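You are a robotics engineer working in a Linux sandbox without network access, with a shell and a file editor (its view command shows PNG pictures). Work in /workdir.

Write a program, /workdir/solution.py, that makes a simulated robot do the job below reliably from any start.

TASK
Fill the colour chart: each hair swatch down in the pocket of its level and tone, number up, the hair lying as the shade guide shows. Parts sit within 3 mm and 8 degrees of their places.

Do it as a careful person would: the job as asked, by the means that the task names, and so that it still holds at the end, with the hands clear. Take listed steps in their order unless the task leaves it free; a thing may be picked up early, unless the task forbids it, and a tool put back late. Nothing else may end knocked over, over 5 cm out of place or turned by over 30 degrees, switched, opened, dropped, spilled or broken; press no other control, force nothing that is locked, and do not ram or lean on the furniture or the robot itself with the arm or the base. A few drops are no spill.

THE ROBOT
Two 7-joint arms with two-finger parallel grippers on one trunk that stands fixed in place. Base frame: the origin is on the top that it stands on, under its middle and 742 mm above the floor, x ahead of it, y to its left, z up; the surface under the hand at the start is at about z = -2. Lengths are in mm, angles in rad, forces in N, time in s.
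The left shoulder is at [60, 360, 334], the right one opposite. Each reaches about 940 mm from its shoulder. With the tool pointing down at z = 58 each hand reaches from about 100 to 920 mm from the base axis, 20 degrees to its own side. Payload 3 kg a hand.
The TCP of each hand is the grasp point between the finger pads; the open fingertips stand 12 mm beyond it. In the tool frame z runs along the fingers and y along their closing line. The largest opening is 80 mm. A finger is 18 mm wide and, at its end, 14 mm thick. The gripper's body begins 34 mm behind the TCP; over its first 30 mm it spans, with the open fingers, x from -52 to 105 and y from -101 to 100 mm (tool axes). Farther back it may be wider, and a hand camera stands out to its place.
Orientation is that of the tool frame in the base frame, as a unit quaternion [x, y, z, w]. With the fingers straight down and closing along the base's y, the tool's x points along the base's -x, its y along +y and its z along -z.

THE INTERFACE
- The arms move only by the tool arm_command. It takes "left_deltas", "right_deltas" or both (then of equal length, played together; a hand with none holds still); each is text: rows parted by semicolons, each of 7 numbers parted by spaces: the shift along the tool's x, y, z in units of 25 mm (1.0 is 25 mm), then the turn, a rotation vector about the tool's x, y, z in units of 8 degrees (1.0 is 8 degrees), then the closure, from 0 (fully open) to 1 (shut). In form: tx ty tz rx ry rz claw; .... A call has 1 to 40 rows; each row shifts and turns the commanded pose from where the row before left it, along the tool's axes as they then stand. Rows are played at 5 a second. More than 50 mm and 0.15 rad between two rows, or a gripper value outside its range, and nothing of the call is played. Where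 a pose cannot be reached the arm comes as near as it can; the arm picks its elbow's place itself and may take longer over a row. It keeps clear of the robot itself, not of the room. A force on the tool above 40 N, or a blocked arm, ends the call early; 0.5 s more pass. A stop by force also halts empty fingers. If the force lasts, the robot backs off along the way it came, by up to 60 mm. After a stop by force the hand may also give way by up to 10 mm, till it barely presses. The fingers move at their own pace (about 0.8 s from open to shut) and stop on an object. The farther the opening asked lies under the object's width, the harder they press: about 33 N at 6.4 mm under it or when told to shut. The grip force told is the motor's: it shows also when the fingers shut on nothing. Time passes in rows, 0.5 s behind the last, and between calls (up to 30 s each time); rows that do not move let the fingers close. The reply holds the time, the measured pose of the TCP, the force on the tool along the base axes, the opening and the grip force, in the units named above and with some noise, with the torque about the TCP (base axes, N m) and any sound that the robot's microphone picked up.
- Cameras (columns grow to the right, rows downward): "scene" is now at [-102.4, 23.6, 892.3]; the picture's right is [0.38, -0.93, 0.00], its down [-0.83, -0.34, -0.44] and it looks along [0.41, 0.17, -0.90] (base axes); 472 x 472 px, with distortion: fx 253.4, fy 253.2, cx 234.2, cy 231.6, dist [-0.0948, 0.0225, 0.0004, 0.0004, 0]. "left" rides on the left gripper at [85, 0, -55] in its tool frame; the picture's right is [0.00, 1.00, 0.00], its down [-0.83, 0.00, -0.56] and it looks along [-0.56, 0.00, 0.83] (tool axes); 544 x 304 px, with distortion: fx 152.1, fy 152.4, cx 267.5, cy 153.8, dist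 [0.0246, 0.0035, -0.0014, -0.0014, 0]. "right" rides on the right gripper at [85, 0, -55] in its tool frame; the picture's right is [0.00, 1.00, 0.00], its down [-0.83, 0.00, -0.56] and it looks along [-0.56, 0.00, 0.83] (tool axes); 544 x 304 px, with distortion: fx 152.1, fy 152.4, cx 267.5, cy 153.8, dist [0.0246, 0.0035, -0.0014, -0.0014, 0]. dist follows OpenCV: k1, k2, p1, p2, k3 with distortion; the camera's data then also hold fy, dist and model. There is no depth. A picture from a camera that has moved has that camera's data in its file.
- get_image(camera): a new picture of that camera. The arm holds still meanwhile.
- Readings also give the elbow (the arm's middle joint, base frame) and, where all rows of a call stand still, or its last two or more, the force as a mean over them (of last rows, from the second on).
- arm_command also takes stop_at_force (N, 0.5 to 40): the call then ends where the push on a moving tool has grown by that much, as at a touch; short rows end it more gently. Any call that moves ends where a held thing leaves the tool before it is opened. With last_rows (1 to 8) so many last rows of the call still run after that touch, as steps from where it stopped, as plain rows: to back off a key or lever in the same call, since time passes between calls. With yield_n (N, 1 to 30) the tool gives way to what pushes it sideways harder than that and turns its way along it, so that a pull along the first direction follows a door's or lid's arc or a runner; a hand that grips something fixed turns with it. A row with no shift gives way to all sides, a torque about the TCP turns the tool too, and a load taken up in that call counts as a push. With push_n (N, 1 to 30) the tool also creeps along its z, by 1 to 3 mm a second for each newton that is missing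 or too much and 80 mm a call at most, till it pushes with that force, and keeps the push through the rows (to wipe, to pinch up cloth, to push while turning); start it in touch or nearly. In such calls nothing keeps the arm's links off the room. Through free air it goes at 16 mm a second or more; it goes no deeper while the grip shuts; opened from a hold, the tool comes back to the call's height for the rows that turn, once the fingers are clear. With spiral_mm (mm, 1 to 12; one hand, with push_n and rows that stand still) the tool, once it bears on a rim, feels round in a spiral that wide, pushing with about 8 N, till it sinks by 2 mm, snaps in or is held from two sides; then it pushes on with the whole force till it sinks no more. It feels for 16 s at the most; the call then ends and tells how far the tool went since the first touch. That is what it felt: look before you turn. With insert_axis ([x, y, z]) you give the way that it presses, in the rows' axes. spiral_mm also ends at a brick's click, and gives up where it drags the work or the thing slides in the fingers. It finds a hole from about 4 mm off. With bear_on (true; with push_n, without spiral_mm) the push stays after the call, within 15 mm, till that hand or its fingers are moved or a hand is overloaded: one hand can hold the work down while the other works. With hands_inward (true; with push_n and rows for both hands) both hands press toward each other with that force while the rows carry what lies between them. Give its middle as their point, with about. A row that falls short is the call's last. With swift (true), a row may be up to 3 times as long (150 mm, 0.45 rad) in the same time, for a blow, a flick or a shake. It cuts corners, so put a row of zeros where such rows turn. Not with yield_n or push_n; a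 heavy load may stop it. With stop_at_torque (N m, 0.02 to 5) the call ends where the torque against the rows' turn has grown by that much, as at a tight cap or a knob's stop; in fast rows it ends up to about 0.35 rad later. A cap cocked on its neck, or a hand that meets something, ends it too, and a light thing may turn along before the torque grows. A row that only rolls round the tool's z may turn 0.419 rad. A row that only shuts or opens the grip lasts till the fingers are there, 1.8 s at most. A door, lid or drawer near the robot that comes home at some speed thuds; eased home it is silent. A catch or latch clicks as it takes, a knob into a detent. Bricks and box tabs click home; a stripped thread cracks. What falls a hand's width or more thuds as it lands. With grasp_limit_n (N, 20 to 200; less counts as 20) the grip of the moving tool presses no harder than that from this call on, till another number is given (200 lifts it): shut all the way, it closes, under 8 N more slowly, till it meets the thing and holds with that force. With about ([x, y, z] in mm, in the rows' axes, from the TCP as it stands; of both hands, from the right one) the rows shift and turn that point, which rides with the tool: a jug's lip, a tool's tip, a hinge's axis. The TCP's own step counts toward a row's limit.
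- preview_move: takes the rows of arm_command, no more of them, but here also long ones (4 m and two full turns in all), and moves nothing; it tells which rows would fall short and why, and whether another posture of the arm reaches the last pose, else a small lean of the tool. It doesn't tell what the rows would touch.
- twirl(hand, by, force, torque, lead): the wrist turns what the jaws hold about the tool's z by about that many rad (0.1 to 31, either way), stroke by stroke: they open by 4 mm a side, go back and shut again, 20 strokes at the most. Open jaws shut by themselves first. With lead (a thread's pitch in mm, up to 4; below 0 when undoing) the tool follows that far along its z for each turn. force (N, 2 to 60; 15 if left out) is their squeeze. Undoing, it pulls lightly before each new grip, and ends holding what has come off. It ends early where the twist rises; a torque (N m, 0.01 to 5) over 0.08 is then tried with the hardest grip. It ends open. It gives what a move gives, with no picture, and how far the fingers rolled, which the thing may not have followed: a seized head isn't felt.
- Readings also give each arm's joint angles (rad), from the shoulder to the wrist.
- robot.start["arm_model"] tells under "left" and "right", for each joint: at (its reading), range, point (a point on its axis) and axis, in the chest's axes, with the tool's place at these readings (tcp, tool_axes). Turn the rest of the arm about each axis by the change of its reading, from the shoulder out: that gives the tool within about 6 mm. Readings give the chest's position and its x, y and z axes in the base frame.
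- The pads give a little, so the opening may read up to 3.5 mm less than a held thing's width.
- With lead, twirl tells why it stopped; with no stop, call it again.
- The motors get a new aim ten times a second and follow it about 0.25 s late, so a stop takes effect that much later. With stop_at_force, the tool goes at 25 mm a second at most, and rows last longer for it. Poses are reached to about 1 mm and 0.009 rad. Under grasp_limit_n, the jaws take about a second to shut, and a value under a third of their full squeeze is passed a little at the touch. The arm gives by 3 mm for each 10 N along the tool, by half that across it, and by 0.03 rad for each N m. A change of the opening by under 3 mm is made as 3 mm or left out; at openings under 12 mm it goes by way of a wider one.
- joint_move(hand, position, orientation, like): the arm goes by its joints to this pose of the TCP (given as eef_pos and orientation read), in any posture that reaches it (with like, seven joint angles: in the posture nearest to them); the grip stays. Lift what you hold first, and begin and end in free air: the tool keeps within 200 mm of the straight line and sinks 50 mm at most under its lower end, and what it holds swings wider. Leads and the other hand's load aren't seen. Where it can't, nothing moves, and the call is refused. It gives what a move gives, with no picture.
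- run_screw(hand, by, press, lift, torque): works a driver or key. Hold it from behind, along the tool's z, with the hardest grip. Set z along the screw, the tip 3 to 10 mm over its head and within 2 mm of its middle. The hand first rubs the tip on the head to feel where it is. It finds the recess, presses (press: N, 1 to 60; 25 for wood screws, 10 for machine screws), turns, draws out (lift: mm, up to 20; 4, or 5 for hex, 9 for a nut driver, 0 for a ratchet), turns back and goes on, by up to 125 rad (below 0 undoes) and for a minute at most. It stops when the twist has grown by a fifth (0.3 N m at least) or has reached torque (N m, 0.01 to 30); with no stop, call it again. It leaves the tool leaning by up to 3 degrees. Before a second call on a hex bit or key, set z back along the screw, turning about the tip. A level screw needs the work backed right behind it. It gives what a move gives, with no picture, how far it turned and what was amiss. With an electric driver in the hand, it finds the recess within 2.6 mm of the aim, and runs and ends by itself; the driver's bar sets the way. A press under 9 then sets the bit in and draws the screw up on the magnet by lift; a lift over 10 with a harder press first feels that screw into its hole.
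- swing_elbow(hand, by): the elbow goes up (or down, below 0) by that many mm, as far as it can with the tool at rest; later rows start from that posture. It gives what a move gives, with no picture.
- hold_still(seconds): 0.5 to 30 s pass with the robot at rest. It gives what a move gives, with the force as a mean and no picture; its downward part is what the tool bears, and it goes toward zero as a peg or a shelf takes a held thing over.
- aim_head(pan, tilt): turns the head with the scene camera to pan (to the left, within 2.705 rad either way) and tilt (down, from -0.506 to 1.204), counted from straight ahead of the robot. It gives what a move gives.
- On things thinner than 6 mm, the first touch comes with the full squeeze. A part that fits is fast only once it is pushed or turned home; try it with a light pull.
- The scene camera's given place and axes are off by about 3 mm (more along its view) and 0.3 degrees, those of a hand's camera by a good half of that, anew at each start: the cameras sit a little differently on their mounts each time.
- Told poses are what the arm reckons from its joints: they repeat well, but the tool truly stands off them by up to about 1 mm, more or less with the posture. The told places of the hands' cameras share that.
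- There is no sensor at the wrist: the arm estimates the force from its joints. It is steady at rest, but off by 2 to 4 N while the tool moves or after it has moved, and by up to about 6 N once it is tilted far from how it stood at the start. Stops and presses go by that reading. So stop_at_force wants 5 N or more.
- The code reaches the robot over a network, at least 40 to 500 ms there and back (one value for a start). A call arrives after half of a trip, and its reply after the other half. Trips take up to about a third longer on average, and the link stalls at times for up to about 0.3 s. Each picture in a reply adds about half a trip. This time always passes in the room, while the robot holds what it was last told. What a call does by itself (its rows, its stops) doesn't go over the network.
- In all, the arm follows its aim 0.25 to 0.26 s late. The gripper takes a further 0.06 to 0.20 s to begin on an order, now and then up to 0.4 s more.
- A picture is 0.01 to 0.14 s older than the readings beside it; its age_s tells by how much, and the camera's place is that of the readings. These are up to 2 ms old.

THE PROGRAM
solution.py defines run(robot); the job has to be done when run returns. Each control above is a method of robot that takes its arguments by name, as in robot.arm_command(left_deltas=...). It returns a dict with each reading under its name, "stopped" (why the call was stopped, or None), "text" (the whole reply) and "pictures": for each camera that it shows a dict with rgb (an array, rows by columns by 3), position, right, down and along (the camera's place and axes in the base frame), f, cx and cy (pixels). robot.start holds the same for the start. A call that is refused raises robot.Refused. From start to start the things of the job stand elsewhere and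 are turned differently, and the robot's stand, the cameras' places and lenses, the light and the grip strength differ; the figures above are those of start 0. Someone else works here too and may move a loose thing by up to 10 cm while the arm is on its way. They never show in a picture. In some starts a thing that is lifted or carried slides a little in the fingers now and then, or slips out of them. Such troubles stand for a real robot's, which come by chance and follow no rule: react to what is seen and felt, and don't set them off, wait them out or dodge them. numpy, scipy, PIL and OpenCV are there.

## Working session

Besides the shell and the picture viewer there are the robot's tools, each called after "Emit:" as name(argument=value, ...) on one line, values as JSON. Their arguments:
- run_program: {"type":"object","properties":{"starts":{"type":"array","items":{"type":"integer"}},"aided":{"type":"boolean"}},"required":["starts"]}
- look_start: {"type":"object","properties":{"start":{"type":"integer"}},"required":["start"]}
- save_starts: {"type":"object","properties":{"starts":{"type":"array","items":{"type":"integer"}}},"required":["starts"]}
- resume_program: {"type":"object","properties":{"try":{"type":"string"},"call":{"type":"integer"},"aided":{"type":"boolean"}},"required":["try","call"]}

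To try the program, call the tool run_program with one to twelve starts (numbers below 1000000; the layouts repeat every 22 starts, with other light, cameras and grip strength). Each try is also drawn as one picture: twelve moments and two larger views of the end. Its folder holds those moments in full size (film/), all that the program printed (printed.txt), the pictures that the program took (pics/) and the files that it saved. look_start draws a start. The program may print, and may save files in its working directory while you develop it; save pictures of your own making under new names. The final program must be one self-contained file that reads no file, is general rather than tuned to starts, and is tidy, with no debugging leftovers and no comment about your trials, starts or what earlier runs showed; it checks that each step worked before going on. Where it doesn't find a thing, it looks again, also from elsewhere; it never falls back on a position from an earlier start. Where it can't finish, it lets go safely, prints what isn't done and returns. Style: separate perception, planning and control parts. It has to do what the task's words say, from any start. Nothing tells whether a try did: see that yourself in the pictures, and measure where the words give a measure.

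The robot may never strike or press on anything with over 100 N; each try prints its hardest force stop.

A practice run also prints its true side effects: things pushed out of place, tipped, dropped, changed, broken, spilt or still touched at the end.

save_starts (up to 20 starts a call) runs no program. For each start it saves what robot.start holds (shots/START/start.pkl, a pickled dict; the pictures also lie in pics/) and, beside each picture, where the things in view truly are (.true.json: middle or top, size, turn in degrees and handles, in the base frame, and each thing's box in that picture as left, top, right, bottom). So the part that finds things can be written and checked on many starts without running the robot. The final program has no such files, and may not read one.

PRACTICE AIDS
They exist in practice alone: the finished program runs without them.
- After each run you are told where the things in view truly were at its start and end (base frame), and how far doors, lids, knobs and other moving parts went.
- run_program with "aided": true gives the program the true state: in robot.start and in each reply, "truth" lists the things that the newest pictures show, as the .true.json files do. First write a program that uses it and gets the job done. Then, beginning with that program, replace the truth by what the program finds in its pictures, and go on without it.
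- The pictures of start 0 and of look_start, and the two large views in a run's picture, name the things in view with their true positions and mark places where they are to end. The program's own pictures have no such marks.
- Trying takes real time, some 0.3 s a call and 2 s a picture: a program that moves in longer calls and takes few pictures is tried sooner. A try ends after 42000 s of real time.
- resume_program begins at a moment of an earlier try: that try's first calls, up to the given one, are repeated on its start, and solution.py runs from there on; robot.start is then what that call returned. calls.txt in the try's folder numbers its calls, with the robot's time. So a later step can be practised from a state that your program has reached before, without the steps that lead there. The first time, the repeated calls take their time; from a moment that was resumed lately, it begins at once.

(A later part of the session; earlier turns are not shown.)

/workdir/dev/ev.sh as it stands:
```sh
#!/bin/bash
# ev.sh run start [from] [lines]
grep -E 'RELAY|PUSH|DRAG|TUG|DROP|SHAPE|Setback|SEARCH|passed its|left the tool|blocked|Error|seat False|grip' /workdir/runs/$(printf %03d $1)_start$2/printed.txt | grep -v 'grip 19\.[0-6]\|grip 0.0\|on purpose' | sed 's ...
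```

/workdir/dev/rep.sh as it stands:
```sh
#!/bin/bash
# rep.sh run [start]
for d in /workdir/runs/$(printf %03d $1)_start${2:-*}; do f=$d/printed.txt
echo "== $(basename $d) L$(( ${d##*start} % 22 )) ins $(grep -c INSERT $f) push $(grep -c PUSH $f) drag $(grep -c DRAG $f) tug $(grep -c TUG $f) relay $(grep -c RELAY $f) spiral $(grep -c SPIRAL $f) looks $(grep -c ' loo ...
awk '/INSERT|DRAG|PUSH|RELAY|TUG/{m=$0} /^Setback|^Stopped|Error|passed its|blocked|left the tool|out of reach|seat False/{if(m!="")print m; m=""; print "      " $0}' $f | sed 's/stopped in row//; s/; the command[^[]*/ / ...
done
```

Emit:
run_program(starts=[3,12,2,4,5,6], aided=true)

```text
start 3: the program ran to its end; ended at 2035 s after 966 calls; force stops 0; side effects: none; picture: runs/021_start3/film.png
truly, at the start (base frame, mm): hair swatch middle [249.0, -299.0, 4.0], turned -73.0 degrees; hair swatch middle [519.0, -182.0, 4.0], turned 148.0 degrees; hair swatch middle [294.0, 261.0, 4.0], turned -15.0 degrees; hair swatch middle [405.0, -241.0, 4.0], turned -160.0 degrees; hair swatch middle [164.0, 143.0, 4.0], turned -10.0 degrees; hair swatch middle [415.0, -377.0, 4.0], turned 8.0 degrees; hair swatch middle [412.0, 222.0, 4.0], turned 109.0 degrees; hair swatch middle [235.0, 166.0, 4.0], turned 177.0 degrees; hair swatch middle [386.0, 337.0, 4.0], turned -112.0 degrees; hair swatch middle [491.0, -298.0, 4.0], turned -70.0 degrees; hair swatch middle [116.0, 224.0, 4.0], turned -172.0 degrees; hair swatch middle [310.0, -229.0, 4.0], turned 26.0 degrees; hair swatch middle [484.0, 256.0, 4.0], turned 108.0 degrees; hair swatch middle [328.0, -423.0, 4.0], turned -29.0 degrees; hair swatch middle [258.0, 373.0, 4.0], turned -23.0 degrees; shade guide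 middle [670.0, 15.0, 128.0], turned -84.0 degrees
truly, at the end (base frame, mm): hair swatch middle [456.0, 45.0, 14.0], turned -84.0 degrees; hair swatch middle [461.0, 1.0, 14.0], turned -85.0 degrees; hair swatch middle [467.0, -45.0, 14.0], turned -83.0 degrees; hair swatch middle [473.0, -92.0, 14.0], turned -84.0 degrees; hair swatch middle [388.0, 38.0, 14.0], turned -84.0 degrees; hair swatch middle [393.0, -9.0, 14.0], turned -82.0 degrees; hair swatch middle [398.0, -54.0, 14.0], turned -83.0 degrees; hair swatch middle [404.0, -100.0, 14.0], turned -83.0 degrees; hair swatch middle [319.0, 30.0, 14.0], turned -83.0 degrees; hair swatch middle [324.0, -16.0, 14.0], turned -84.0 degrees; hair swatch middle [330.0, -61.0, 14.0], turned -83.0 degrees; hair swatch middle [335.0, -108.0, 14.0], turned -84.0 degrees; hair swatch middle [251.0, 21.0, 14.0], turned -84.0 degrees; hair swatch middle [256.0, -24.0, 14.0], turned -84.0 degrees; hair swatch middle [261.0, -70.0, 14.0], turned -83.0 degrees; hair swatch middle [267.0, -115.0, 14.0], turned -83.0 degrees
1.2 335.5 449.9] -0.34 -> -0.183 -0.17 
2029.5    posture left [381.2 335.5 449.9] -0.183 -> 0.002 -0.0 
2033.1    posture left [368.4 391.1 494.4] -0.084 -> -0.014 -0.0 
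Not in []
cpu 385 pics 196
                                                                                                                                                                                                                                                                                                                                                                                                                                                                                                                                                                                                                                                                                                                                                                                                                                                                                                                                                                                                                                                                                                                                                                                                                                                                                                                                                                                                                                                                                                                                                                                                                                                                                                                                                                                                                                                                                                                                                                                                                                                                                                                                                                                                                                                                                                                                                                                            .

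start 12: the program ran to its end; ended at 1795 s after 1084 calls; force stops 1, the hardest at 40 N; side effects: none; picture: runs/021_start12/film.png
truly, at the start (base frame, mm): hair swatch middle [302.0, 21.0, 8.0], turned -76.0 degrees; hair swatch middle [268.0, -58.0, 8.0], turned 21.0 degrees; hair swatch middle [263.0, -162.0, 8.0], turned 147.0 degrees; hair swatch middle [398.0, 522.0, 8.0], turned 160.0 degrees; hair swatch middle [456.0, -60.0, 8.0], turned -51.0 degrees; hair swatch middle [341.0, -204.0, 8.0], turned 8.0 degrees; hair swatch middle [559.0, 553.0, 8.0], turned 57.0 degrees; hair swatch middle [494.0, 506.0, 8.0], turned -157.0 degrees; hair swatch middle [341.0, 406.0, 8.0], turned -79.0 degrees; hair swatch middle [389.0, -30.0, 8.0], turned -166.0 degrees; hair swatch middle [507.0, -126.0, 8.0], turned 13.0 degrees; hair swatch middle [443.0, 451.0, 8.0], turned -166.0 degrees; hair swatch middle [478.0, 37.0, 8.0], turned 89.0 degrees; hair swatch middle [268.0, 456.0, 8.0], turned -176.0 degrees; shade guide middle [679.0, 239.0, 132.0], turned -84.0 degrees
truly, at the end (base frame, mm): hair swatch middle [452.0, 271.0, 18.0], turned -84.0 degrees; hair swatch middle [456.0, 226.0, 18.0], turned -85.0 degrees; hair swatch middle [461.0, 180.0, 18.0], turned -84.0 degrees; hair swatch middle [466.0, 134.0, 18.0], turned -82.0 degrees; hair swatch middle [383.0, 265.0, 18.0], turned -84.0 degrees; hair swatch middle [388.0, 218.0, 18.0], turned -84.0 degrees; hair swatch middle [392.0, 173.0, 18.0], turned -84.0 degrees; hair swatch middle [397.0, 127.0, 18.0], turned -84.0 degrees; hair swatch middle [314.0, 258.0, 18.0], turned -84.0 degrees; hair swatch middle [319.0, 212.0, 18.0], turned -85.0 degrees; hair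 swatch middle [324.0, 166.0, 18.0], turned -84.0 degrees; hair swatch middle [328.0, 120.0, 18.0], turned -84.0 degrees; hair swatch middle [245.0, 251.0, 18.0], turned -84.0 degrees; hair swatch middle [251.0, 205.0, 18.0], turned -83.0 degrees; hair swatch middle [255.0, 159.0, 18.0], turned -84.0 degrees; hair swatch middle [260.0, 114.0, 18.0], turned -85.0 degrees
t [356.4 160.8  70.1] 0.335 -> 0.051 0.04 
1792.8    posture left [368.3 389.4 495.6] -0.197 -> -0.099 -0.1 
1793.8    posture left [368.3 389.4 495.6] -0.099 -> 0.0 0.0 
Not in []
cpu 396 pics 228
                                                                                                                                                                                                                                                                                                                                                                                                                                                                                                                                                                                                                                                                                                                                                                                                                                                                                                                                                                                                                                                                                                                                                                                                                                                                                                                                                                                                                                                                                                                                                                                                                                                                                                                                                                                                                                                                                                     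                                                                                                                                                                                                                                                                                                                                                                                                                                                                                       .

start 2: the program ran to its end; ended at 2377 s after 1302 calls; force stops 0; side effects: none; picture: runs/021_start2/film.png
truly, at the start (base frame, mm): hair swatch middle [295.0, -269.0, 4.0], turned 77.0 degrees; hair swatch middle [112.0, -211.0, 4.0], turned -12.0 degrees; hair swatch middle [356.0, 333.0, 4.0], turned 78.0 degrees; hair swatch middle [430.0, -184.0, 4.0], turned -148.0 degrees; hair swatch middle [517.0, 187.0, 4.0], turned -98.0 degrees; hair swatch middle [171.0, -126.0, 4.0], turned -59.0 degrees; hair swatch middle [508.0, -171.0, 4.0], turned 114.0 degrees; hair swatch middle [218.0, 177.0, 4.0], turned -32.0 degrees; hair swatch middle [588.0, 199.0, 4.0], turned -171.0 degrees; hair swatch middle [366.0, 224.0, 4.0], turned -31.0 degrees; hair swatch middle [507.0, -280.0, 4.0], turned 145.0 degrees; hair swatch middle [503.0, 410.0, 4.0], turned -178.0 degrees; hair swatch middle [341.0, -204.0, 4.0], turned 106.0 degrees; hair swatch middle [521.0, 335.0, 4.0], turned 66.0 degrees; hair swatch middle [385.0, -355.0, 4.0], turned 138.0 degrees; hair swatch middle [346.0, 420.0, 4.0], turned 83.0 degrees
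truly, at the end (base frame, mm): hair swatch middle [506.0, 53.0, 14.0], turned -100.0 degrees; hair swatch middle [498.0, 8.0, 14.0], turned -100.0 degrees; hair swatch middle [490.0, -37.0, 14.0], turned -100.0 degrees; hair swatch middle [482.0, -82.0, 14.0], turned -100.0 degrees; hair swatch middle [438.0, 66.0, 14.0], turned -102.0 degrees; hair swatch middle [430.0, 20.0, 14.0], turned -100.0 degrees; hair swatch middle [422.0, -26.0, 14.0], turned -99.0 degrees; hair swatch middle [414.0, -71.0, 14.0], turned -100.0 degrees; hair swatch middle [370.0, 78.0, 14.0], turned -100.0 degrees; hair swatch middle [361.0, 32.0, 14.0], turned -100.0 degrees; hair swatch middle [353.0, -14.0, 14.0], turned -100.0 degrees; hair swatch middle [346.0, -59.0, 14.0], turned -100.0 degrees; hair swatch middle [301.0, 90.0, 14.0], turned -100.0 degrees; hair swatch middle [294.0, 43.0, 14.0], turned -100.0 degrees; hair swatch middle [286.0, -2.0, 14.0], turned -100.0 degrees; hair swatch middle [278.0, -47.0, 14.0], turned -100.0 degrees
(0.96/0.9/0.5) 10.6(0.96/1.4/1.4) 2.5s
2374.0    posture left [368.4 390.7 493.4] -0.365 -> -0.178 -0.18 
2375.4    posture left [368.4 390.7 493.4] -0.178 -> -0.003 0.0 
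Not in []
cpu 539 pics 255
                                                                                                                                                                                                                                                                                                                                                                                                                                                                                                                                                                                                                                                                                                                                                                                                                                                                                                                                                                                                                                                                                                                                                                                                                                                                                                                                                                                                                                                                                                                                                                                                                                                                                                                                                                                                                                                                                                                                                                                                                                                                                                                                                                                                                                                                                                                                                                                            .

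start 4: the program ran to its end; ended at 1929 s after 1201 calls; force stops 0; side effects: none; picture: runs/021_start4/film.png
truly, at the start (base frame, mm): hair swatch middle [519.0, -273.0, 4.0], turned 116.0 degrees; hair swatch middle [444.0, -196.0, 4.0], turned -47.0 degrees; hair swatch middle [401.0, 339.0, 4.0], turned 28.0 degrees; hair swatch middle [339.0, -255.0, 4.0], turned -1.0 degrees; hair swatch middle [439.0, 241.0, 4.0], turned 58.0 degrees; hair swatch middle [415.0, -291.0, 4.0], turned 32.0 degrees; hair swatch middle [145.0, -14.0, 4.0], turned 63.0 degrees; hair swatch middle [169.0, 113.0, 4.0], turned 19.0 degrees; hair swatch middle [260.0, 292.0, 4.0], turned -52.0 degrees; hair swatch middle [552.0, 148.0, 4.0], turned 84.0 degrees; hair swatch middle [151.0, -93.0, 4.0], turned -55.0 degrees; hair swatch middle [524.0, 234.0, 4.0], turned -66.0 degrees; hair swatch middle [235.0, -221.0, 4.0], turned 145.0 degrees; hair swatch middle [254.0, 168.0, 4.0], turned -128.0 degrees; hair swatch middle [297.0, -416.0, 4.0], turned -166.0 degrees; hair swatch middle [588.0, 299.0, 4.0], turned 72.0 degrees
truly, at the end (base frame, mm): hair swatch middle [482.0, 42.0, 14.0], turned -92.0 degrees; hair swatch middle [482.0, -5.0, 14.0], turned -90.0 degrees; hair swatch middle [480.0, -50.0, 14.0], turned -91.0 degrees; hair swatch middle [479.0, -95.0, 14.0], turned -92.0 degrees; hair swatch middle [413.0, 44.0, 14.0], turned -91.0 degrees; hair swatch middle [413.0, -3.0, 14.0], turned -91.0 degrees; hair swatch middle [412.0, -48.0, 14.0], turned -91.0 degrees; hair swatch middle [410.0, -94.0, 14.0], turned -91.0 degrees; hair swatch middle [345.0, 45.0, 14.0], turned -91.0 degrees; hair swatch middle [343.0, 0.0, 14.0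], turned -92.0 degrees; hair swatch middle [342.0, -47.0, 14.0], turned -91.0 degrees; hair swatch middle [341.0, -92.0, 14.0], turned -91.0 degrees; hair swatch middle [275.0, 47.0, 14.0], turned -91.0 degrees; hair swatch middle [275.0, 1.0, 14.0], turned -91.0 degrees; hair swatch middle [274.0, -44.0, 14.0], turned -91.0 degrees; hair swatch middle [272.0, -91.0, 14.0], turned -91.0 degrees
  87.3] -0.264 -> 0.009 -0.0 
1926.2    posture right [ 368.2 -391.6  493.8] -0.347 -> -0.168 -0.17 
1927.5    posture right [ 368.2 -391.6  493.8] -0.168 -> -0.003 -0.0 
Not in []
cpu 397 pics 273
                                                                                                                                                                                                                                                                                                                                                                                                                                                                                                                                                                                                                                                                                                                                                                                                                                                                                                                                                                                                                                                                                                                                                                                                                                                                                                                                                                                                                                                                                                                                                                                                                                                                                                                                                                                                                                                                           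                                                                                                                                                                                                                                                                                                                                                                                                                                                                                                                 .

start 5: the program ran to its end; ended at 1426 s after 869 calls; force stops 0; side effects: none; picture: runs/021_start5/film.png
truly, at the start (base frame, mm): hair swatch middle [316.0, -262.0, 5.0], turned 48.0 degrees; hair swatch middle [166.0, -193.0, 5.0], turned -89.0 degrees; hair swatch middle [577.0, 292.0, 5.0], turned -164.0 degrees; hair swatch middle [510.0, -148.0, 5.0], turned 179.0 degrees; hair swatch middle [370.0, 248.0, 5.0], turned 13.0 degrees; hair swatch middle [423.0, -218.0, 5.0], turned 159.0 degrees; hair swatch middle [486.0, -237.0, 5.0], turned -144.0 degrees; hair swatch middle [447.0, 260.0, 5.0], turned 163.0 degrees; hair swatch middle [439.0, 387.0, 5.0], turned -25.0 degrees; hair swatch middle [274.0, 291.0, 5.0], turned 67.0 degrees; hair swatch middle [294.0, -159.0, 5.0], turned 83.0 degrees; hair swatch middle [306.0, 429.0, 5.0], turned 172.0 degrees; hair swatch middle [407.0, -324.0, 5.0], turned -171.0 degrees; hair swatch middle [531.0, 206.0, 5.0], turned -161.0 degrees; hair swatch middle [231.0, -272.0, 5.0], turned -158.0 degrees; hair swatch middle [214.0, 206.0, 5.0], turned -42.0 degrees
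truly, at the end (base frame, mm): hair swatch middle [492.0, 61.0, 15.0], turned -95.0 degrees; hair swatch middle [487.0, 16.0, 15.0], turned -94.0 degrees; hair swatch middle [484.0, -30.0, 15.0], turned -94.0 degrees; hair swatch middle [481.0, -76.0, 15.0], turned -94.0 degrees; hair swatch middle [422.0, 66.0, 15.0], turned -95.0 degrees; hair swatch middle [419.0, 21.0, 15.0], turned -94.0 degrees; hair swatch middle [415.0, -24.0, 15.0], turned -94.0 degrees; hair swatch middle [411.0, -71.0, 15.0], turned -95.0 degrees; hair swatch middle [354.0, 72.0, 15.0], turned -94.0 degrees; hair swatch middle [351.0, 26.0, 15.0], turned -94.0 degrees; hair swatch middle [347.0, -19.0, 15.0], turned -95.0 degrees; hair swatch middle [343.0, -66.0, 15.0], turned -94.0 degrees; hair swatch middle [286.0, 78.0, 15.0], turned -94.0 degrees; hair swatch middle [282.0, 31.0, 15.0], turned -94.0 degrees; hair swatch middle [278.0, -14.0, 15.0], turned -94.0 degrees; hair swatch middle [274.0, -60.0, 15.0], turned -95.0 degrees
0.6 -143.    87.3] -0.25 -> -0.01 0.0 
1423.4    posture left [365.4 391.5 493.3] -0.279 -> -0.136 -0.14 
1424.5    posture left [365.4 391.5 493.3] -0.136 -> -0.012 0.0 
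Not in []
cpu 292 pics 163
                                                                                                                                                                                                                                                                                                                                                                                                                                                                                                                                                                                                                                                                                                                                                                                                                                                                                                                                                                                                                                                                                                                                                                                                                                                                                                                                                                                                                                                                                                                                                                                                                                                                                                                                                                                                                                                                                                                                                                                                                                                                                                                                                                                                                                                                                                                                                                                            .

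start 6: the program ran to its end; ended at 1981 s after 1136 calls; force stops 0; side effects: none; picture: runs/021_start6/film.png
truly, at the start (base frame, mm): hair swatch middle [498.0, -284.0, 5.0], turned -120.0 degrees; hair swatch middle [407.0, -300.0, 5.0], turned 176.0 degrees; hair swatch middle [301.0, 141.0, 5.0], turned -119.0 degrees; hair swatch middle [492.0, -514.0, 5.0], turned 102.0 degrees; hair swatch middle [179.0, 266.0, 5.0], turned 134.0 degrees; hair swatch middle [471.0, -375.0, 5.0], turned -63.0 degrees; hair swatch middle [460.0, -436.0, 5.0], turned 126.0 degrees; hair swatch middle [371.0, 325.0, 5.0], turned -27.0 degrees; hair swatch middle [111.0, -26.0, 5.0], turned -166.0 degrees; hair swatch middle [238.0, 107.0, 5.0], turned 28.0 degrees; hair swatch middle [518.0, 33.0, 5.0], turned -152.0 degrees; hair swatch middle [228.0, 201.0, 5.0], turned 176.0 degrees; hair swatch middle [574.0, -244.0, 5.0], turned -179.0 degrees; hair swatch middle [376.0, 166.0, 5.0], turned -148.0 degrees; hair swatch middle [216.0, -329.0, 5.0], turned 65.0 degrees; hair swatch middle [226.0, 347.0, 5.0], turned -153.0 degrees
truly, at the end (base frame, mm): hair swatch middle [466.0, -3.0, 15.0], turned -76.0 degrees; hair swatch middle [478.0, -47.0, 15.0], turned -76.0 degrees; hair swatch middle [489.0, -92.0, 15.0], turned -75.0 degrees; hair swatch middle [501.0, -137.0, 15.0], turned -75.0 degrees; hair swatch middle [399.0, -20.0, 15.0], turned -75.0 degrees; hair swatch middle [411.0, -64.0, 15.0], turned -76.0 degrees; hair swatch middle [422.0, -109.0, 15.0], turned -75.0 degrees; hair swatch middle [434.0, -155.0, 15.0], turned -75.0 degrees; hair swatch middle [332.0, -38.0, 15.0], turned -76.0 degrees; hair swatch middle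 [343.0, -83.0, 15.0], turned -75.0 degrees; hair swatch middle [355.0, -128.0, 15.0], turned -75.0 degrees; hair swatch middle [367.0, -171.0, 15.0], turned -75.0 degrees; hair swatch middle [265.0, -55.0, 15.0], turned -75.0 degrees; hair swatch middle [277.0, -100.0, 15.0], turned -75.0 degrees; hair swatch middle [288.0, -145.0, 15.0], turned -75.0 degrees; hair swatch middle [300.0, -188.0, 15.0], turned -76.0 degrees
92.7 239.6 282.8] -0.115 -> 0.003 -0.0 
1976.3    posture left [385.3 320.3 384.2] -0.096 -> -0.002 -0.0 
1979.6    posture left [372.5 373.2 465.9] -0.079 -> -0.003 0.0 
Not in []
cpu 514 pics 230
                                                                                                                                                                                                                                                                                                                                                                                                                                                                                                                                                                                                                                                                                                                                                                                                                                                                                                                                                                                                                                                                                                                                                                                                                                                                                                                                                                                                                                                                                                                                                                                                                                                                                                                                                                                                                                               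                                                                                                                                                                                                                                                                                                                                                                                                                                                                                                                                             .
```

```bash
cd /workdir/dev; ./rep.sh 21 '*' 0; for s in 3 12; do echo "#### $s"; ./ev.sh 21 $s 1 75; done
```

```text
== 021_start12 L12 ins 27 push 0 drag 0 tug 2 relay 14 spiral 3 looks 85 post 103 prev 0 slid 1 | cpu 396 pics 228 | Not in []
== 021_start2 L2 ins 31 push 0 drag 0 tug 0 relay 25 spiral 3 looks 101 post 109 prev 0 slid 0 | cpu 539 pics 255 | Not in []
== 021_start3 L3 ins 25 push 0 drag 0 tug 0 relay 17 spiral 3 looks 75 post 54 prev 0 slid 1 | cpu 385 pics 196 | Not in []
== 021_start4 L4 ins 25 push 0 drag 0 tug 0 relay 12 spiral 5 looks 158 post 91 prev 0 slid 4 | cpu 397 pics 273 | Not in []
== 021_start5 L5 ins 25 push 0 drag 0 tug 0 relay 12 spiral 5 looks 42 post 94 prev 0 slid 1 | cpu 292 pics 163 | Not in []
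== 021_start6 L6 ins 25 push 0 drag 0 tug 1 relay 15 spiral 2 looks 108 post 88 prev 0 slid 0 | cpu 514 pics 230 | Not in []
#### 3
SEARCH 16
DROP [([266, -27, 16], -170, 4)]
DROP [([379, -7, 9], -16, 159)]
SHAPE [374 -21 23.7] -16 tilt 160
#195 RELAY None right cost 4.4 [374 -21 23.7] -16 tilt 160 h-179 p0 op32 turn0 [409. 159 17.6] 44 tilt 160
grip 16.1
SHAPE [405 162. 13.9] 53 tilt 161
DROP [([395, 173, -1], 45, 159)]
DROP [([383, -85, 17], 44, 90), ([395, 173, -1], 45, 159)]
SHAPE [403 -77 14.5] -40 tilt 88
#266 RELAY 10 right cost 3.5 [423 -97 4.4] -82 h-90 p0 op32 turn0 [439 -166 -5.4] 0.0
#281 RELAY None right cost 3.8 [403 -77 14.5] -40 tilt 88 h-95 p0 op32 turn0 [440 -285 8.3] -175 tilt 88
grip 17.6
SHAPE [440 -283 4.9] -176 tilt 94
DROP [([247, 24, 12], 103, 154), ([450, -264, 6], -89, 90), ([395, 173, -1], 45, 159)]
SHAPE [262 24 27. ] 150 tilt 157
#332 RELAY None right cost 2.9 [262 24 27. ] 150 tilt 157 h39 p-20 op32 turn0 [267. 169 18.7] -84 tilt 157
SHAPE [266 169. 14. ] -138 tilt 160
DROP [([283, 121, 11], -33, 14), ([279, 159, -1], -136, 159), ([450, -264, 6], -89, 90), ([395, 173, -1], 45, 159)]
SHAPE [268 170 13.9] -130 tilt 160
#402 RELAY 6.1 right cost 2.2 [291 138 -1.2] -32 tilt 14 h-89 p-8 op32 turn0 [217 149 0.8] -90 tilt 14
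DROP [([280, 4, 15], -80, 3), ([277, 159, -1], -138, 159), ([450, -264, 6], -89, 90), ([395, 173, -1], 45, 159)]
#438 RELAY 6.1 right cost 3.8 [300. 8. 5.] -80 h-90 p0 op32 turn0 [218 147 -5.4] -90.0
DROP [([413, -30, 12], 91, 152), ([277, 159, -1], -138, 159), ([450, -264, 6], -89, 90), ([395, 173, -1], 45, 159)]
SHAPE [427 -25 25.7] 6.7 tilt 157
#507 RELAY None right cost 23 [427 -25 25.7] 6.7 tilt 157 h-89 p17 op32 turn0 [437 -168 19.2] 88 tilt 157
grip 15.1
SHAPE [441 -171 13.6] -178 tilt 161
#619 RELAY None right cost 4.4 [440 -283 4.9] -176 tilt 94 h178 p67 op68 turn71 [457 -285 1.6] 0.1 tilt 23
grip 55.6
#653 RELAY None right cost 4.6 [405 162. 13.9] 53 tilt 161 h-112 p27 op34 turn71 [416 167 15. ] 126 tilt 107
grip 15.3
SHAPE [415 170 4.8] 142 tilt 88
#680 RELAY None right cost 4.6 [268 170 13.9] -130 tilt 160 h-74 p25 op34 turn71 [288 228 15.2] -126 tilt 108
grip 15.0
SHAPE [263 225 14. ] 18 tilt 162
#703 RELAY None left cost 4.7 [415 170 4.8] 142 tilt 88 h178 p61 op68 turn71 [399 190 0.7] 0.1 tilt 17
grip 55.8
#747 RELAY None right cost 4.7 [441 -171 13.6] -178 tilt 161 h-68 p26 op34 turn71 [492 -241 14.9] -171 tilt 108
grip 15.4
SHAPE [497 -242 3.8] 170 tilt 88
#773 RELAY None right cost 4.9 [263 225 14. ] 18 tilt 162 h-114 p26 op34 turn71 [367 242 14.8] 127 tilt 107
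grip 15.3
SHAPE [366 244 4.3] 150 tilt 90
#799 RELAY None left cost 4.5 [366 244 4.3] 150 tilt 90 h174 p63 op70 turn71 [390 270 1.2] 0.3 tilt 19
grip 55.6
#836 RELAY None left cost 5.1 [497 -242 3.8] 170 tilt 88 h4 p61 op69 turn71 [540 -240 0.7] -45 tilt 17
grip 55.6
#878 RELAY 10 right cost 7 [265 391 -5.7] -23 h0 p-24 op32 turn0 [289 294 -5.4] 45.0
grip 14.8
#916 RELAY 6.3 right cost 7.2 [218 -430 -4.8] 19 h90 p44 op32 turn0 [319 -359 -5.4] 90.0
#### 12
SEARCH 16
DROP [([340, 149, 24], -111, 90)]
SHAPE None
SEARCH 1
SHAPE None
SHAPE None
SHAPE None
SHAPE None
SHAPE None
SHAPE [343 126 23.8] -147 tilt 89
#338 RELAY None left cost 4 [343 126 23.8] -147 tilt 89 h-90 p0 op32 turn0 [252 14 14. ] 135 tilt 89
grip 17.5
SHAPE [251 14 9. ] 139 tilt 89
DROP [([273, 23, 10], -135, 90)]
DROP [([353, 351, 13], -49, 11), ([273, 23, 10], -135, 90)]
DROP [([353, 351, 13], -49, 11), ([273, 23, 10], -135, 90), ([403, 182, 22], -42, 24)]
#475 RELAY 4.6 right cost 4.7 [414 199 9.4] -40 h0 p0 op32 turn0 [432 59 -1.1] 0.0
!swatch 4.6 isn't where it was thought to be.
#488 RELAY 4.6 left cost 5.4 [419 195. 14.5] -41 tilt 25 h0 p-37 op32 turn0 [449 51. 6.3] -45 tilt 25
grip 15.2
!swatch 4.3 isn't as it was thought to be.
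#521 RELAY 4.3 left cost 7.2 [365 363 0.8] -48 tilt 10 h90 p9 op32 turn0 [418 542 4. ] 179 tilt 10
DROP [([273, 23, 10], -135, 90), ([300, 208, 19], -152, 3)]
#623 RELAY 4.4 right cost 5.5 [309 190 8.3] -152 h0 p12 op32 turn0 [418 53 -1.1] 45.0
grip 14.8
DROP [([273, 23, 10], -135, 90)]
#686 RELAY None left cost 4.6 [251 14 9. ] 139 tilt 89 h177 p62 op69 turn71 [249 30 5.1] -44 tilt 18
grip 56.0
DROP [([396, 242, 20], -83, 17)]
#721 RELAY 8.3 right cost 4.8 [416. 246 11. ] -82 tilt 17 h0 p17 op32 turn0 [430. 59 4.9] 0.1 tilt 17
grip 14.8
#763 RELAY 10 left cost 5.6 [238 526 -2.1] -171 h-90 p-24 op32 turn0 [363 542 -1.1] 135.0
#802 RELAY 10 left cost 8.7 [269 435 -2.3] -175 h90 p44 op32 turn0 [412. 467 -1.1] 135.0
DROP [([432, 173, 22], -114, 90)]
SHAPE [431 194 19.1] -35 tilt 92
#847 RELAY 6.1 right cost 2.3 [476 227 9. ] -84 h-90 p0 op32 turn0 [472 63 -1.1] 0.0
#868 RELAY 6.3 right cost 2.5 [406 221 8.9] -83 h-90 p0 op32 turn0 [327 41. -1.1] -45.0
#883 RELAY None left cost 3.6 [431 194 19.1] -35 tilt 92 h-80 p0 op32 turn0 [404 16. 13.7] -55 tilt 92
grip 17.5
SHAPE [405. 15 7.8] -48 tilt 87
#951 RELAY None left cost 4.4 [405. 15 7.8] -48 tilt 87 h3 p60 op69 turn71 [420 23 4.8] 134 tilt 16
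grip 55.7
#986 TUG 8.1 left cost 10 [89 551 -1.2] 9.7 h-90 p32 op40 turn0 [171 588 -1.2] 9.7
#1018 TUG 6.6 left cost 12 [197 453 -2.3] 17 h-110 p44 op40 turn0 [285 434. -2.3] 17.2
#1030 RELAY 6.6 left cost 9.3 [285 426 -1.1] -4.2 h-90 p32 op32 turn0 [454 401 -1.1] -90.0
STOP #1061 6 (left hand): the force on the tool passed its limit at 40 N (the readings are from after the stop) [270.4, 206.5, 29.5] [0.7, 1, 1.2] 19.
```

```bash
cd /workdir/dev; grep -B8 -A8 'passed its limit' ../runs/021_start12/printed.txt | cut -c1-200; for s in 2; do echo "#### $s"; ./ev.sh 21 $s 1 85; done
```

```text
1737.8    STOP #1042 stopped in row 14 (left hand): the force on the tool changed by as much as was asked; the commanded pose now lies on the row's lin [456.5, 401.3, 21.8] [0.4, 1.6, 1.5] 19.4
1743.6    read 6.6(0.98/1.6/1.5) 0.5s
1743.6 #1045 INSERT 6.6 left cost 2.1 [454.6 401.3  -1.3] -90.1 h-90 p20 
1745.7    read 6.6(0.98/1.8/2.3) 1.9s
1748.4    read 6.6(0.98/1.5/1.2) 0.7s
1753.9    grip 19.4
1758.0    held [ 0.08 -0.16 -0.01] [0.29 0.07 0.48] [0.93] [0.96] 
1758.0    pocket [-0.17 -0.92  0.02]
1762.3    STOP #1061 stopped in row 6 (left hand): the force on the tool passed its limit at 40 N (the readings are from after the stop); the commanded [270.4, 206.5, 29.5] [0.7, 1.0, 1.2] 19.4
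1764.1    seat True [-0.2  -0.04  0.2 ] F [0.7 1.  1.2] 19.4
1766.7    read 6.6(0.98/1.6/1.6) 0.5s
1766.7 #1064 look [471. 273.  18.] 0 
1770.2    read 6.1(0.99/1.8/2.9) 8.1(0.98/1.6/2.1) 4.1(0.99/2.0/7.2) 10.1(0.98/1.4/2.0) 1.5s
1770.2 #1067 look [418. 129.  18.] 0 
1773.9    read 8.1(0.97/1.2/0.9) 6.1(0.98/1.1/0.8) 4.1(0.98/1.1/1.4) 10.1(0.96/1.2/0.8) 8.3(0.98/1.9/3.0) 6.3(0.99/1.8/3.1) 10.3(0.98/2.0/4.2) 4.3(0.99/1.7/4.9) 2.1s
1773.9 #1070 look [344. 168.  18.] 0 
1777.7    read 6.3(0.97/1.2/0.9) 8.3(0.96/1.2/0.7) 4.3(0.97/1.1/1.5) 8.4(0.99/2.0/3.7) 10.3(0.95/1.1/0.4) 10.4(0.98/1.8/4.6) 6.4(0.99/1.9/3.3) 4.4(0.99/1.8/7.4) 1.9s
#### 2
SEARCH 16
DROP [([401, 70, 14], -15, 168)]
SHAPE [396 53 26.8] 5.6 tilt 171
#138 RELAY None left cost 3.3 [396 53 26.8] 5.6 tilt 171 h70 p-9 op32 turn0 [453 217 17.8] 20 tilt 171
SHAPE [453 221 14.9] -4.9 tilt 160
DROP [([437, 14, 14], 52, 154), ([454, 238, 0], 0, 159)]
SHAPE [447 4.6 29.6] 75 tilt 156
#194 RELAY None right cost 2.9 [447 4.6 29.6] 75 tilt 156 h156 p-5 op32 turn0 [378 198 20.8] 69 tilt 156
grip 16.3
SHAPE [379 200 14.9] 44 tilt 162
STOP #253 4 (right hand): the held thing left the tool [494.6, -296.5, 55.7] [-1, -0.4, -2.5] 0.0
!swatch 8.4 has slipped.
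DROP [([368, 212, 0], 45, 159), ([454, 238, 0], 0, 159), ([399, 265, 0], 78, 159)]
SHAPE [413 261 15. ] 85 tilt 159
STOP #319 4 (left hand): the held thing left the tool [310.4, -221.3, 56.9] [0.4, 1.1, 0] 0.0
!the arm was stopped on its way.
DROP [([368, 212, 0], 45, 159), ([454, 238, 0], 0, 159), ([311, 9, 18], -121, 7), ([399, 265, 0], 78, 159)]
#364 RELAY 10 left cost 3.8 [327 -2.7 7.4] -121 h-90 p0 op32 turn0 [290 -129 -4.5] 45.0
!swatch 10 isn't as it was thought to be.
!swatch 10 isn't as it was thought to be.
DROP [([368, 212, 0], 45, 159), ([454, 238, 0], 0, 159), ([337, -31, 19], -102, 73), ([399, 265, 0], 78, 159)]
SHAPE [353 -45 14.7] -108 tilt 74
#440 RELAY 10 left cost 3.6 [366 -62 5. ] -100 h-90 p0 op32 turn0 [325 -143 -4.5] -90.0
#461 RELAY 8.4 right cost 3.7 [373 -16 5.4] -98 h-90 p0 op32 turn0 [423 -144 -4.5] 0.0
STOP #475 15 (right hand): the held thing left the tool [423.5, -138, 55.9] [-1.4, 0.6, -0.1] 0.0
!the arm was stopped on its way.
#479 RELAY None right cost 3.7 [353 -45 14.7] -108 tilt 74 h-91 p0 op32 turn0 [202 72 8.4] -89 tilt 74
grip 17.4
SHAPE [202 72 5.1] -87 tilt 90
DROP [([368, 212, 0], 45, 159), ([251, -175, 7], -7, 90), ([454, 238, 0], 0, 159), ([182, 81, 7], 0, 90), ([399, 265, 0], 78, 159)]
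SHAPE [270. -186 5.5] -95 tilt 90
DROP [([368, 212, 0], 45, 159), ([251, -175, 7], -7, 90), ([454, 238, 0], 0, 159), ([182, 81, 7], 0, 90), ([362, 11, 19], -98, 69), ([399, 265, 0], 78
SHAPE [378 -1.3 14.3] -101 tilt 68
#612 RELAY 6.4 right cost 4.8 [380 28 5.8] -99 h0 p0 op32 turn0 [423 -144 -4.5] -0.0
grip 14.8
STOP #628 4 (right hand): the held thing left the tool [391.7, -13.5, 72.4] [-1.1, 0.7, -1.4] 0.0
!the arm was stopped on its way.
#638 RELAY 6.4 right cost 3.7 [394 -14 12.7] -139 tilt 29 h-86 p-24 op32 turn0 [420 -148 4.4] -3.5 tilt 29
STOP #649 18 (right hand): the held thing left the tool [421.2, -129.6, 65.5] [-0.5, 2.7, -0.9] 0.0
!the arm was stopped on its way.
SHAPE [423 -177 14.8] 85 tilt 160
#662 RELAY 6.6 right cost 4.8 [385 11 4.5] -100 tilt 15 h1 p-11 op32 turn0 [508 168 5.9] 134 tilt 15
!swatch 6.6 isn't where it was thought to be.
SHAPE [374. -1.6 13.8] -103 tilt 69
#684 RELAY 8.4 right cost 5 [372 -16 5.1] -99 h0 p0 op32 turn0 [182 16 -4.5] -45.0
grip 14.8
#699 RELAY None left cost 3.8 [374. -1.6 13.8] -103 tilt 69 h-92 p-1 op32 turn0 [167 -114 8.3] 92 tilt 69
grip 17.4
SHAPE [168 -114 5.7] 95 tilt 92
DROP [([368, 212, 0], 45, 159), ([251, -175, 7], -7, 90), ([454, 238, 0], 0, 159), ([409, -176, 0], 83, 159), ([319, -28, 19], 179, 20), ([182, 81, 7]
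#751 RELAY 8.4 left cost 3.8 [322 -47 9.4] 179 tilt 20 h-90 p-3 op32 turn0 [321 -178 2.3] 44 tilt 20
grip 20.0
#800 RELAY None right cost 4.8 [202 72 5.1] -87 tilt 90 h178 p63 op68 turn71 [184 175 1.9] 45 tilt 19
grip 55.5
#847 RELAY None left cost 4.9 [453 221 14.9] -4.9 tilt 160 h48 p-40 op34 turn-71 [469. 295 16.1] -8.9 tilt 109
grip 15.9
SHAPE [471. 295 6.2] 7.8 tilt 94
#877 RELAY None left cost 5 [423 -177 14.8] 85 tilt 160 h132 p-40 op34 turn-71 [369. -217 16.1] 143 tilt 108
grip 15.5
SHAPE [370 -217 4.7] 126 tilt 88
#902 RELAY None right cost 5 [471. 295 6.2] 7.8 tilt 94 h177 p67 op69 turn71 [557 284 2.6] -134 tilt 23
grip 55.5
#951 RELAY None left cost 5.1 [413 261 15. ] 85 tilt 159 h-108 p26 op34 turn71 [429 302 16.2] -8.8 tilt 106
grip 15.5
SHAPE [431 301 4.9] 9.8 tilt 89
#979 RELAY None right cost 5.1 [431 301 4.9] 9.8 tilt 89 h177 p62 op69 turn71 [479 298 1.8] -134 tilt 18
grip 55.5
#1027 RELAY None right cost 4.7 [379 200 14.9] 44 tilt 162 h-112 p25 op34 turn71 [475 294 15.7] -143 tilt 108
grip 15.2
SHAPE [474 295 5.7] -120 tilt 92
#1050 RELAY None left cost 4.7 [474 295 5.7] -120 tilt 92 h175 p65 op69 turn71 [463 295 2.4] 0.3 tilt 21
grip 55.9
#1091 RELAY None left cost 5.2 [168 -114 5.7] 95 tilt 92 h176 p65 op69 turn71 [181 -40 2.3] -89 tilt 21
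grip 55.5
#1127 RELAY None right cost 5 [270. -186 5.5] -95 tilt 90 h-2 p-46 op68 turn-71 [279 -206 2. ] 45 tilt 19
grip 55.5
#1165 RELAY 4.4 left cost 5.2 [590 178 -4.5] -170 h0 p0 op32 turn0 [539 168 -4.5] -135.0
grip 14.8
#1204 RELAY None right cost 5.3 [370 -217 4.7] 126 tilt 88 h-177 p-44 op69 turn-71 [379 -217. 1.6] 179 tilt 17
grip 56.2
#1245 RELAY 6.1 right cost 6.5 [116 -191 -4.3] -12 h-90 p44 op32 turn0 [180. -142 -4.5] 0.0
```

```bash
cd /workdir/dev; for s in 4 6; do echo "#### $s"; ./ev.sh 21 $s 1 200 | uniq -c | sed 's/^ *1 //' | cut -c1-110; done
```

```text
#### 4
SEARCH 16
DROP [([362, -25, 17], -103, 27)]
#129 RELAY 4.1 right cost 2.3 [380 -34 8.1] -103 tilt 26 h-90 p0 op32 turn0 [421 -169 2.5] 45 tilt 26
DROP [([458, 43, 33], -169, 90)]
SHAPE None
SEARCH 1
     12 SHAPE None
DROP [([464, 7, 15], -174, 179)]
SHAPE None
DROP [([464, 7, 15], -174, 179), ([384, -28, 16], -151, 5)]
SHAPE [462 26 22.1] 141 tilt 175
#483 RELAY 6.3 left cost 2.3 [394. -46 5.4] -150 h-90 p0 op32 turn0 [418 -172 -5. ] 45.0
#511 RELAY None right cost 22 [462 26 22.1] 141 tilt 175 h133 p4 op32 turn0 [457 158 16.8] 1.8 tilt 175
SHAPE [450 164 14.6] 40 tilt 159
DROP [([439, 176, -1], 45, 159), ([271, -70, 17], -88, 20)]
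#578 RELAY 4.4 left cost 2.3 [291 -72 7.5] -88 tilt 20 h-90 p0 op32 turn0 [156. -159 1.5] 0.1 tilt 20
DROP [([439, 176, -1], 45, 159)]
DROP [([439, 176, -1], 45, 159), ([438, 95, 9], 119, 159)]
SHAPE None
DROP [([439, 176, -1], 45, 159), ([438, 95, 9], 119, 159), ([265, -25, 18], -81, 72)]
SHAPE [286 -33. 13.3] -89 tilt 77
#694 RELAY None right cost 3.7 [286 -33. 13.3] -89 tilt 77 h-87 p1 op32 turn0 [180 92 12.6] -93 tilt 77
grip 17.1
SHAPE [179 91 4.7] -86 tilt 89
!the fingers met something at swatch 6.4.
SHAPE None
#928 RELAY None right cost 4.6 [450 164 14.6] 40 tilt 159 h-103 p24 op34 turn71 [516 231 15.8] 170 tilt 108
grip 16.1
SHAPE [540 250. 14.2] 29 tilt 159
#957 RELAY None right cost 4.6 [540 250. 14.2] 29 tilt 159 h-72 p27 op34 turn71 [516 270 15.7] 8.8 tilt 106
grip 16.4
SHAPE [508 272. 5.7] -4.8 tilt 90
#983 RELAY None left cost 4.5 [508 272. 5.7] -4.8 tilt 90 h2 p63 op68 turn71 [488 272 1.3] 179 tilt 19
grip 55.6
SHAPE [451 103. 24. ] 112 tilt 159
#1023 RELAY None right cost 2.6 [451 103. 24. ] 112 tilt 159 h97 p-21 op32 turn0 [454 161 18.1] 37 tilt 159
SHAPE [454 161 14.3] 41 tilt 159
#1078 RELAY None right cost 4.6 [454 161 14.3] 41 tilt 159 h-103 p24 op34 turn71 [516 231 15.8] 170 tilt 108
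grip 15.7
SHAPE [514 230 4.7] -164 tilt 91
#1103 RELAY None left cost 4.6 [514 230 4.7] -164 tilt 91 h175 p64 op69 turn71 [499 223 1.6] -44 tilt 20
grip 55.6
#1137 RELAY None right cost 4.7 [179 91 4.7] -86 tilt 89 h176 p62 op69 turn71 [149 156 1.2] 45 tilt 18
grip 55.6
#### 6
SEARCH 16
DROP [([341, -149, 18], 109, 90)]
SHAPE None
SEARCH 1
      4 SHAPE None
SHAPE [356 -165 14.9] -164 tilt 90
#290 RELAY None left cost 3.9 [356 -165 14.9] -164 tilt 90 h-86 p0 op32 turn0 [470 -266 10.4] 40 tilt 90
grip 17.5
SHAPE [471 -267 6.1] 42 tilt 89
DROP [([493, -275, 8], -45, 90), ([410, -136, 12], 172, 165)]
SHAPE [412 -119 25.2] -174 tilt 166
#364 RELAY None right cost 2.9 [412 -119 25.2] -174 tilt 166 h78 p-13 op32 turn0 [462 -341 19.5] 12 tilt 166
SHAPE [462 -338 15.4] -1.9 tilt 159
DROP [([493, -275, 8], -45, 90), ([232, 16, 12], -154, 14), ([462, -324, 0], 0, 159)]
!swatch 10 isn't as it was thought to be.
#432 RELAY 10 left cost 2.2 [241 -2.8 7.5] -153 tilt 13 h-90 p13 op32 turn0 [182 -112 8.5] -90 tilt 13
DROP [([493, -275, 8], -45, 90), ([471, -65, 19], -95, 19), ([462, -324, 0], 0, 159)]
#490 RELAY 4.6 right cost 5.6 [490 -69 8.6] -95 tilt 18 h0 p-6 op32 turn0 [442 106 3.1] -134 tilt 18
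grip 14.9
DROP [([493, -275, 8], -45, 90), ([397, -39, 12], 78, 157), ([462, -324, 0], 0, 159)]
SHAPE [412 -39. 27.9] 44 tilt 159
#574 RELAY None left cost 2.8 [412 -39. 27.9] 44 tilt 159 h127 p-20 op32 turn0 [404 101 20.5] 7.9 tilt 159
SHAPE [404 100 15.4] 43 tilt 160
DROP [([493, -275, 8], -45, 90), ([357, 56, 12], 162, 14), ([393, 111, 0], 45, 159), ([462, -324, 0], 0, 159)]
#632 RELAY 8.3 left cost 2.3 [350 36 8.3] 162 tilt 14 h-90 p14 op32 turn0 [453 117 8.8] 134 tilt 14
#707 RELAY None right cost 4.2 [462 -338 15.4] -1.9 tilt 159 h-105 p25 op34 turn71 [492 -354 17.6] -54 tilt 10
grip 15.8
SHAPE [494 -356 7. ] -32 tilt 90
#730 RELAY None right cost 4.3 [404 100 15.4] 43 tilt 160 h-108 p25 op34 turn71 [334 161 17.4] 36 tilt 108
grip 15.8
SHAPE [336 163 7.4] 54 tilt 92
#753 RELAY None right cost 4.7 [336 163 7.4] 54 tilt 92 h175 p65 op69 turn71 [331 157 3.6] 45 tilt 21
grip 55.7
DROP [([493, -275, 8], -45, 90), ([475, -367, 8], 52, 90)]
DROP [([493, -275, 8], -45, 90), ([385, -52, 18], -172, 90), ([475, -367, 8], 52, 90)]
SHAPE [403 -39 16.6] -88 tilt 90
#812 RELAY None right cost 3.6 [403 -39 16.6] -88 tilt 90 h-85 p0 op32 turn0 [371. 120 10.6] 40 tilt 90
grip 17.5
SHAPE [371 120 6.8] 42 tilt 87
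#835 RELAY None right cost 4.5 [371 120 6.8] 42 tilt 87 h3 p60 op69 turn71 [407 100 2.8] -135 tilt 16
grip 55.4
#886 RELAY 8.4 left cost 4.9 [527. 16 -3.4] -152 h0 p0 op32 turn0 [444 108 -3.1] -135.0
grip 14.9
#943 RELAY None left cost 5 [471 -267 6.1] 42 tilt 89 h2 p62 op68 turn71 [542 -248 3. ] -45 tilt 18
grip 55.7
#981 RELAY None left cost 5 [494 -356 7. ] -32 tilt 90 h176 p63 op69 turn71 [475 -286 3.3] 135 tilt 19
grip 55.7
#1021 RELAY 4.3 right cost 7.2 [164 252 -3.8] 133 h-180 p-12 op32 turn0 [215 237 -3.1] 90.0
grip 14.9
#1066 TUG 8.6 left cost 9.2 [197 -320 -4.4] 65 h-70 p-26 op40 turn0 [282 -289 -4.4] 65.2
```

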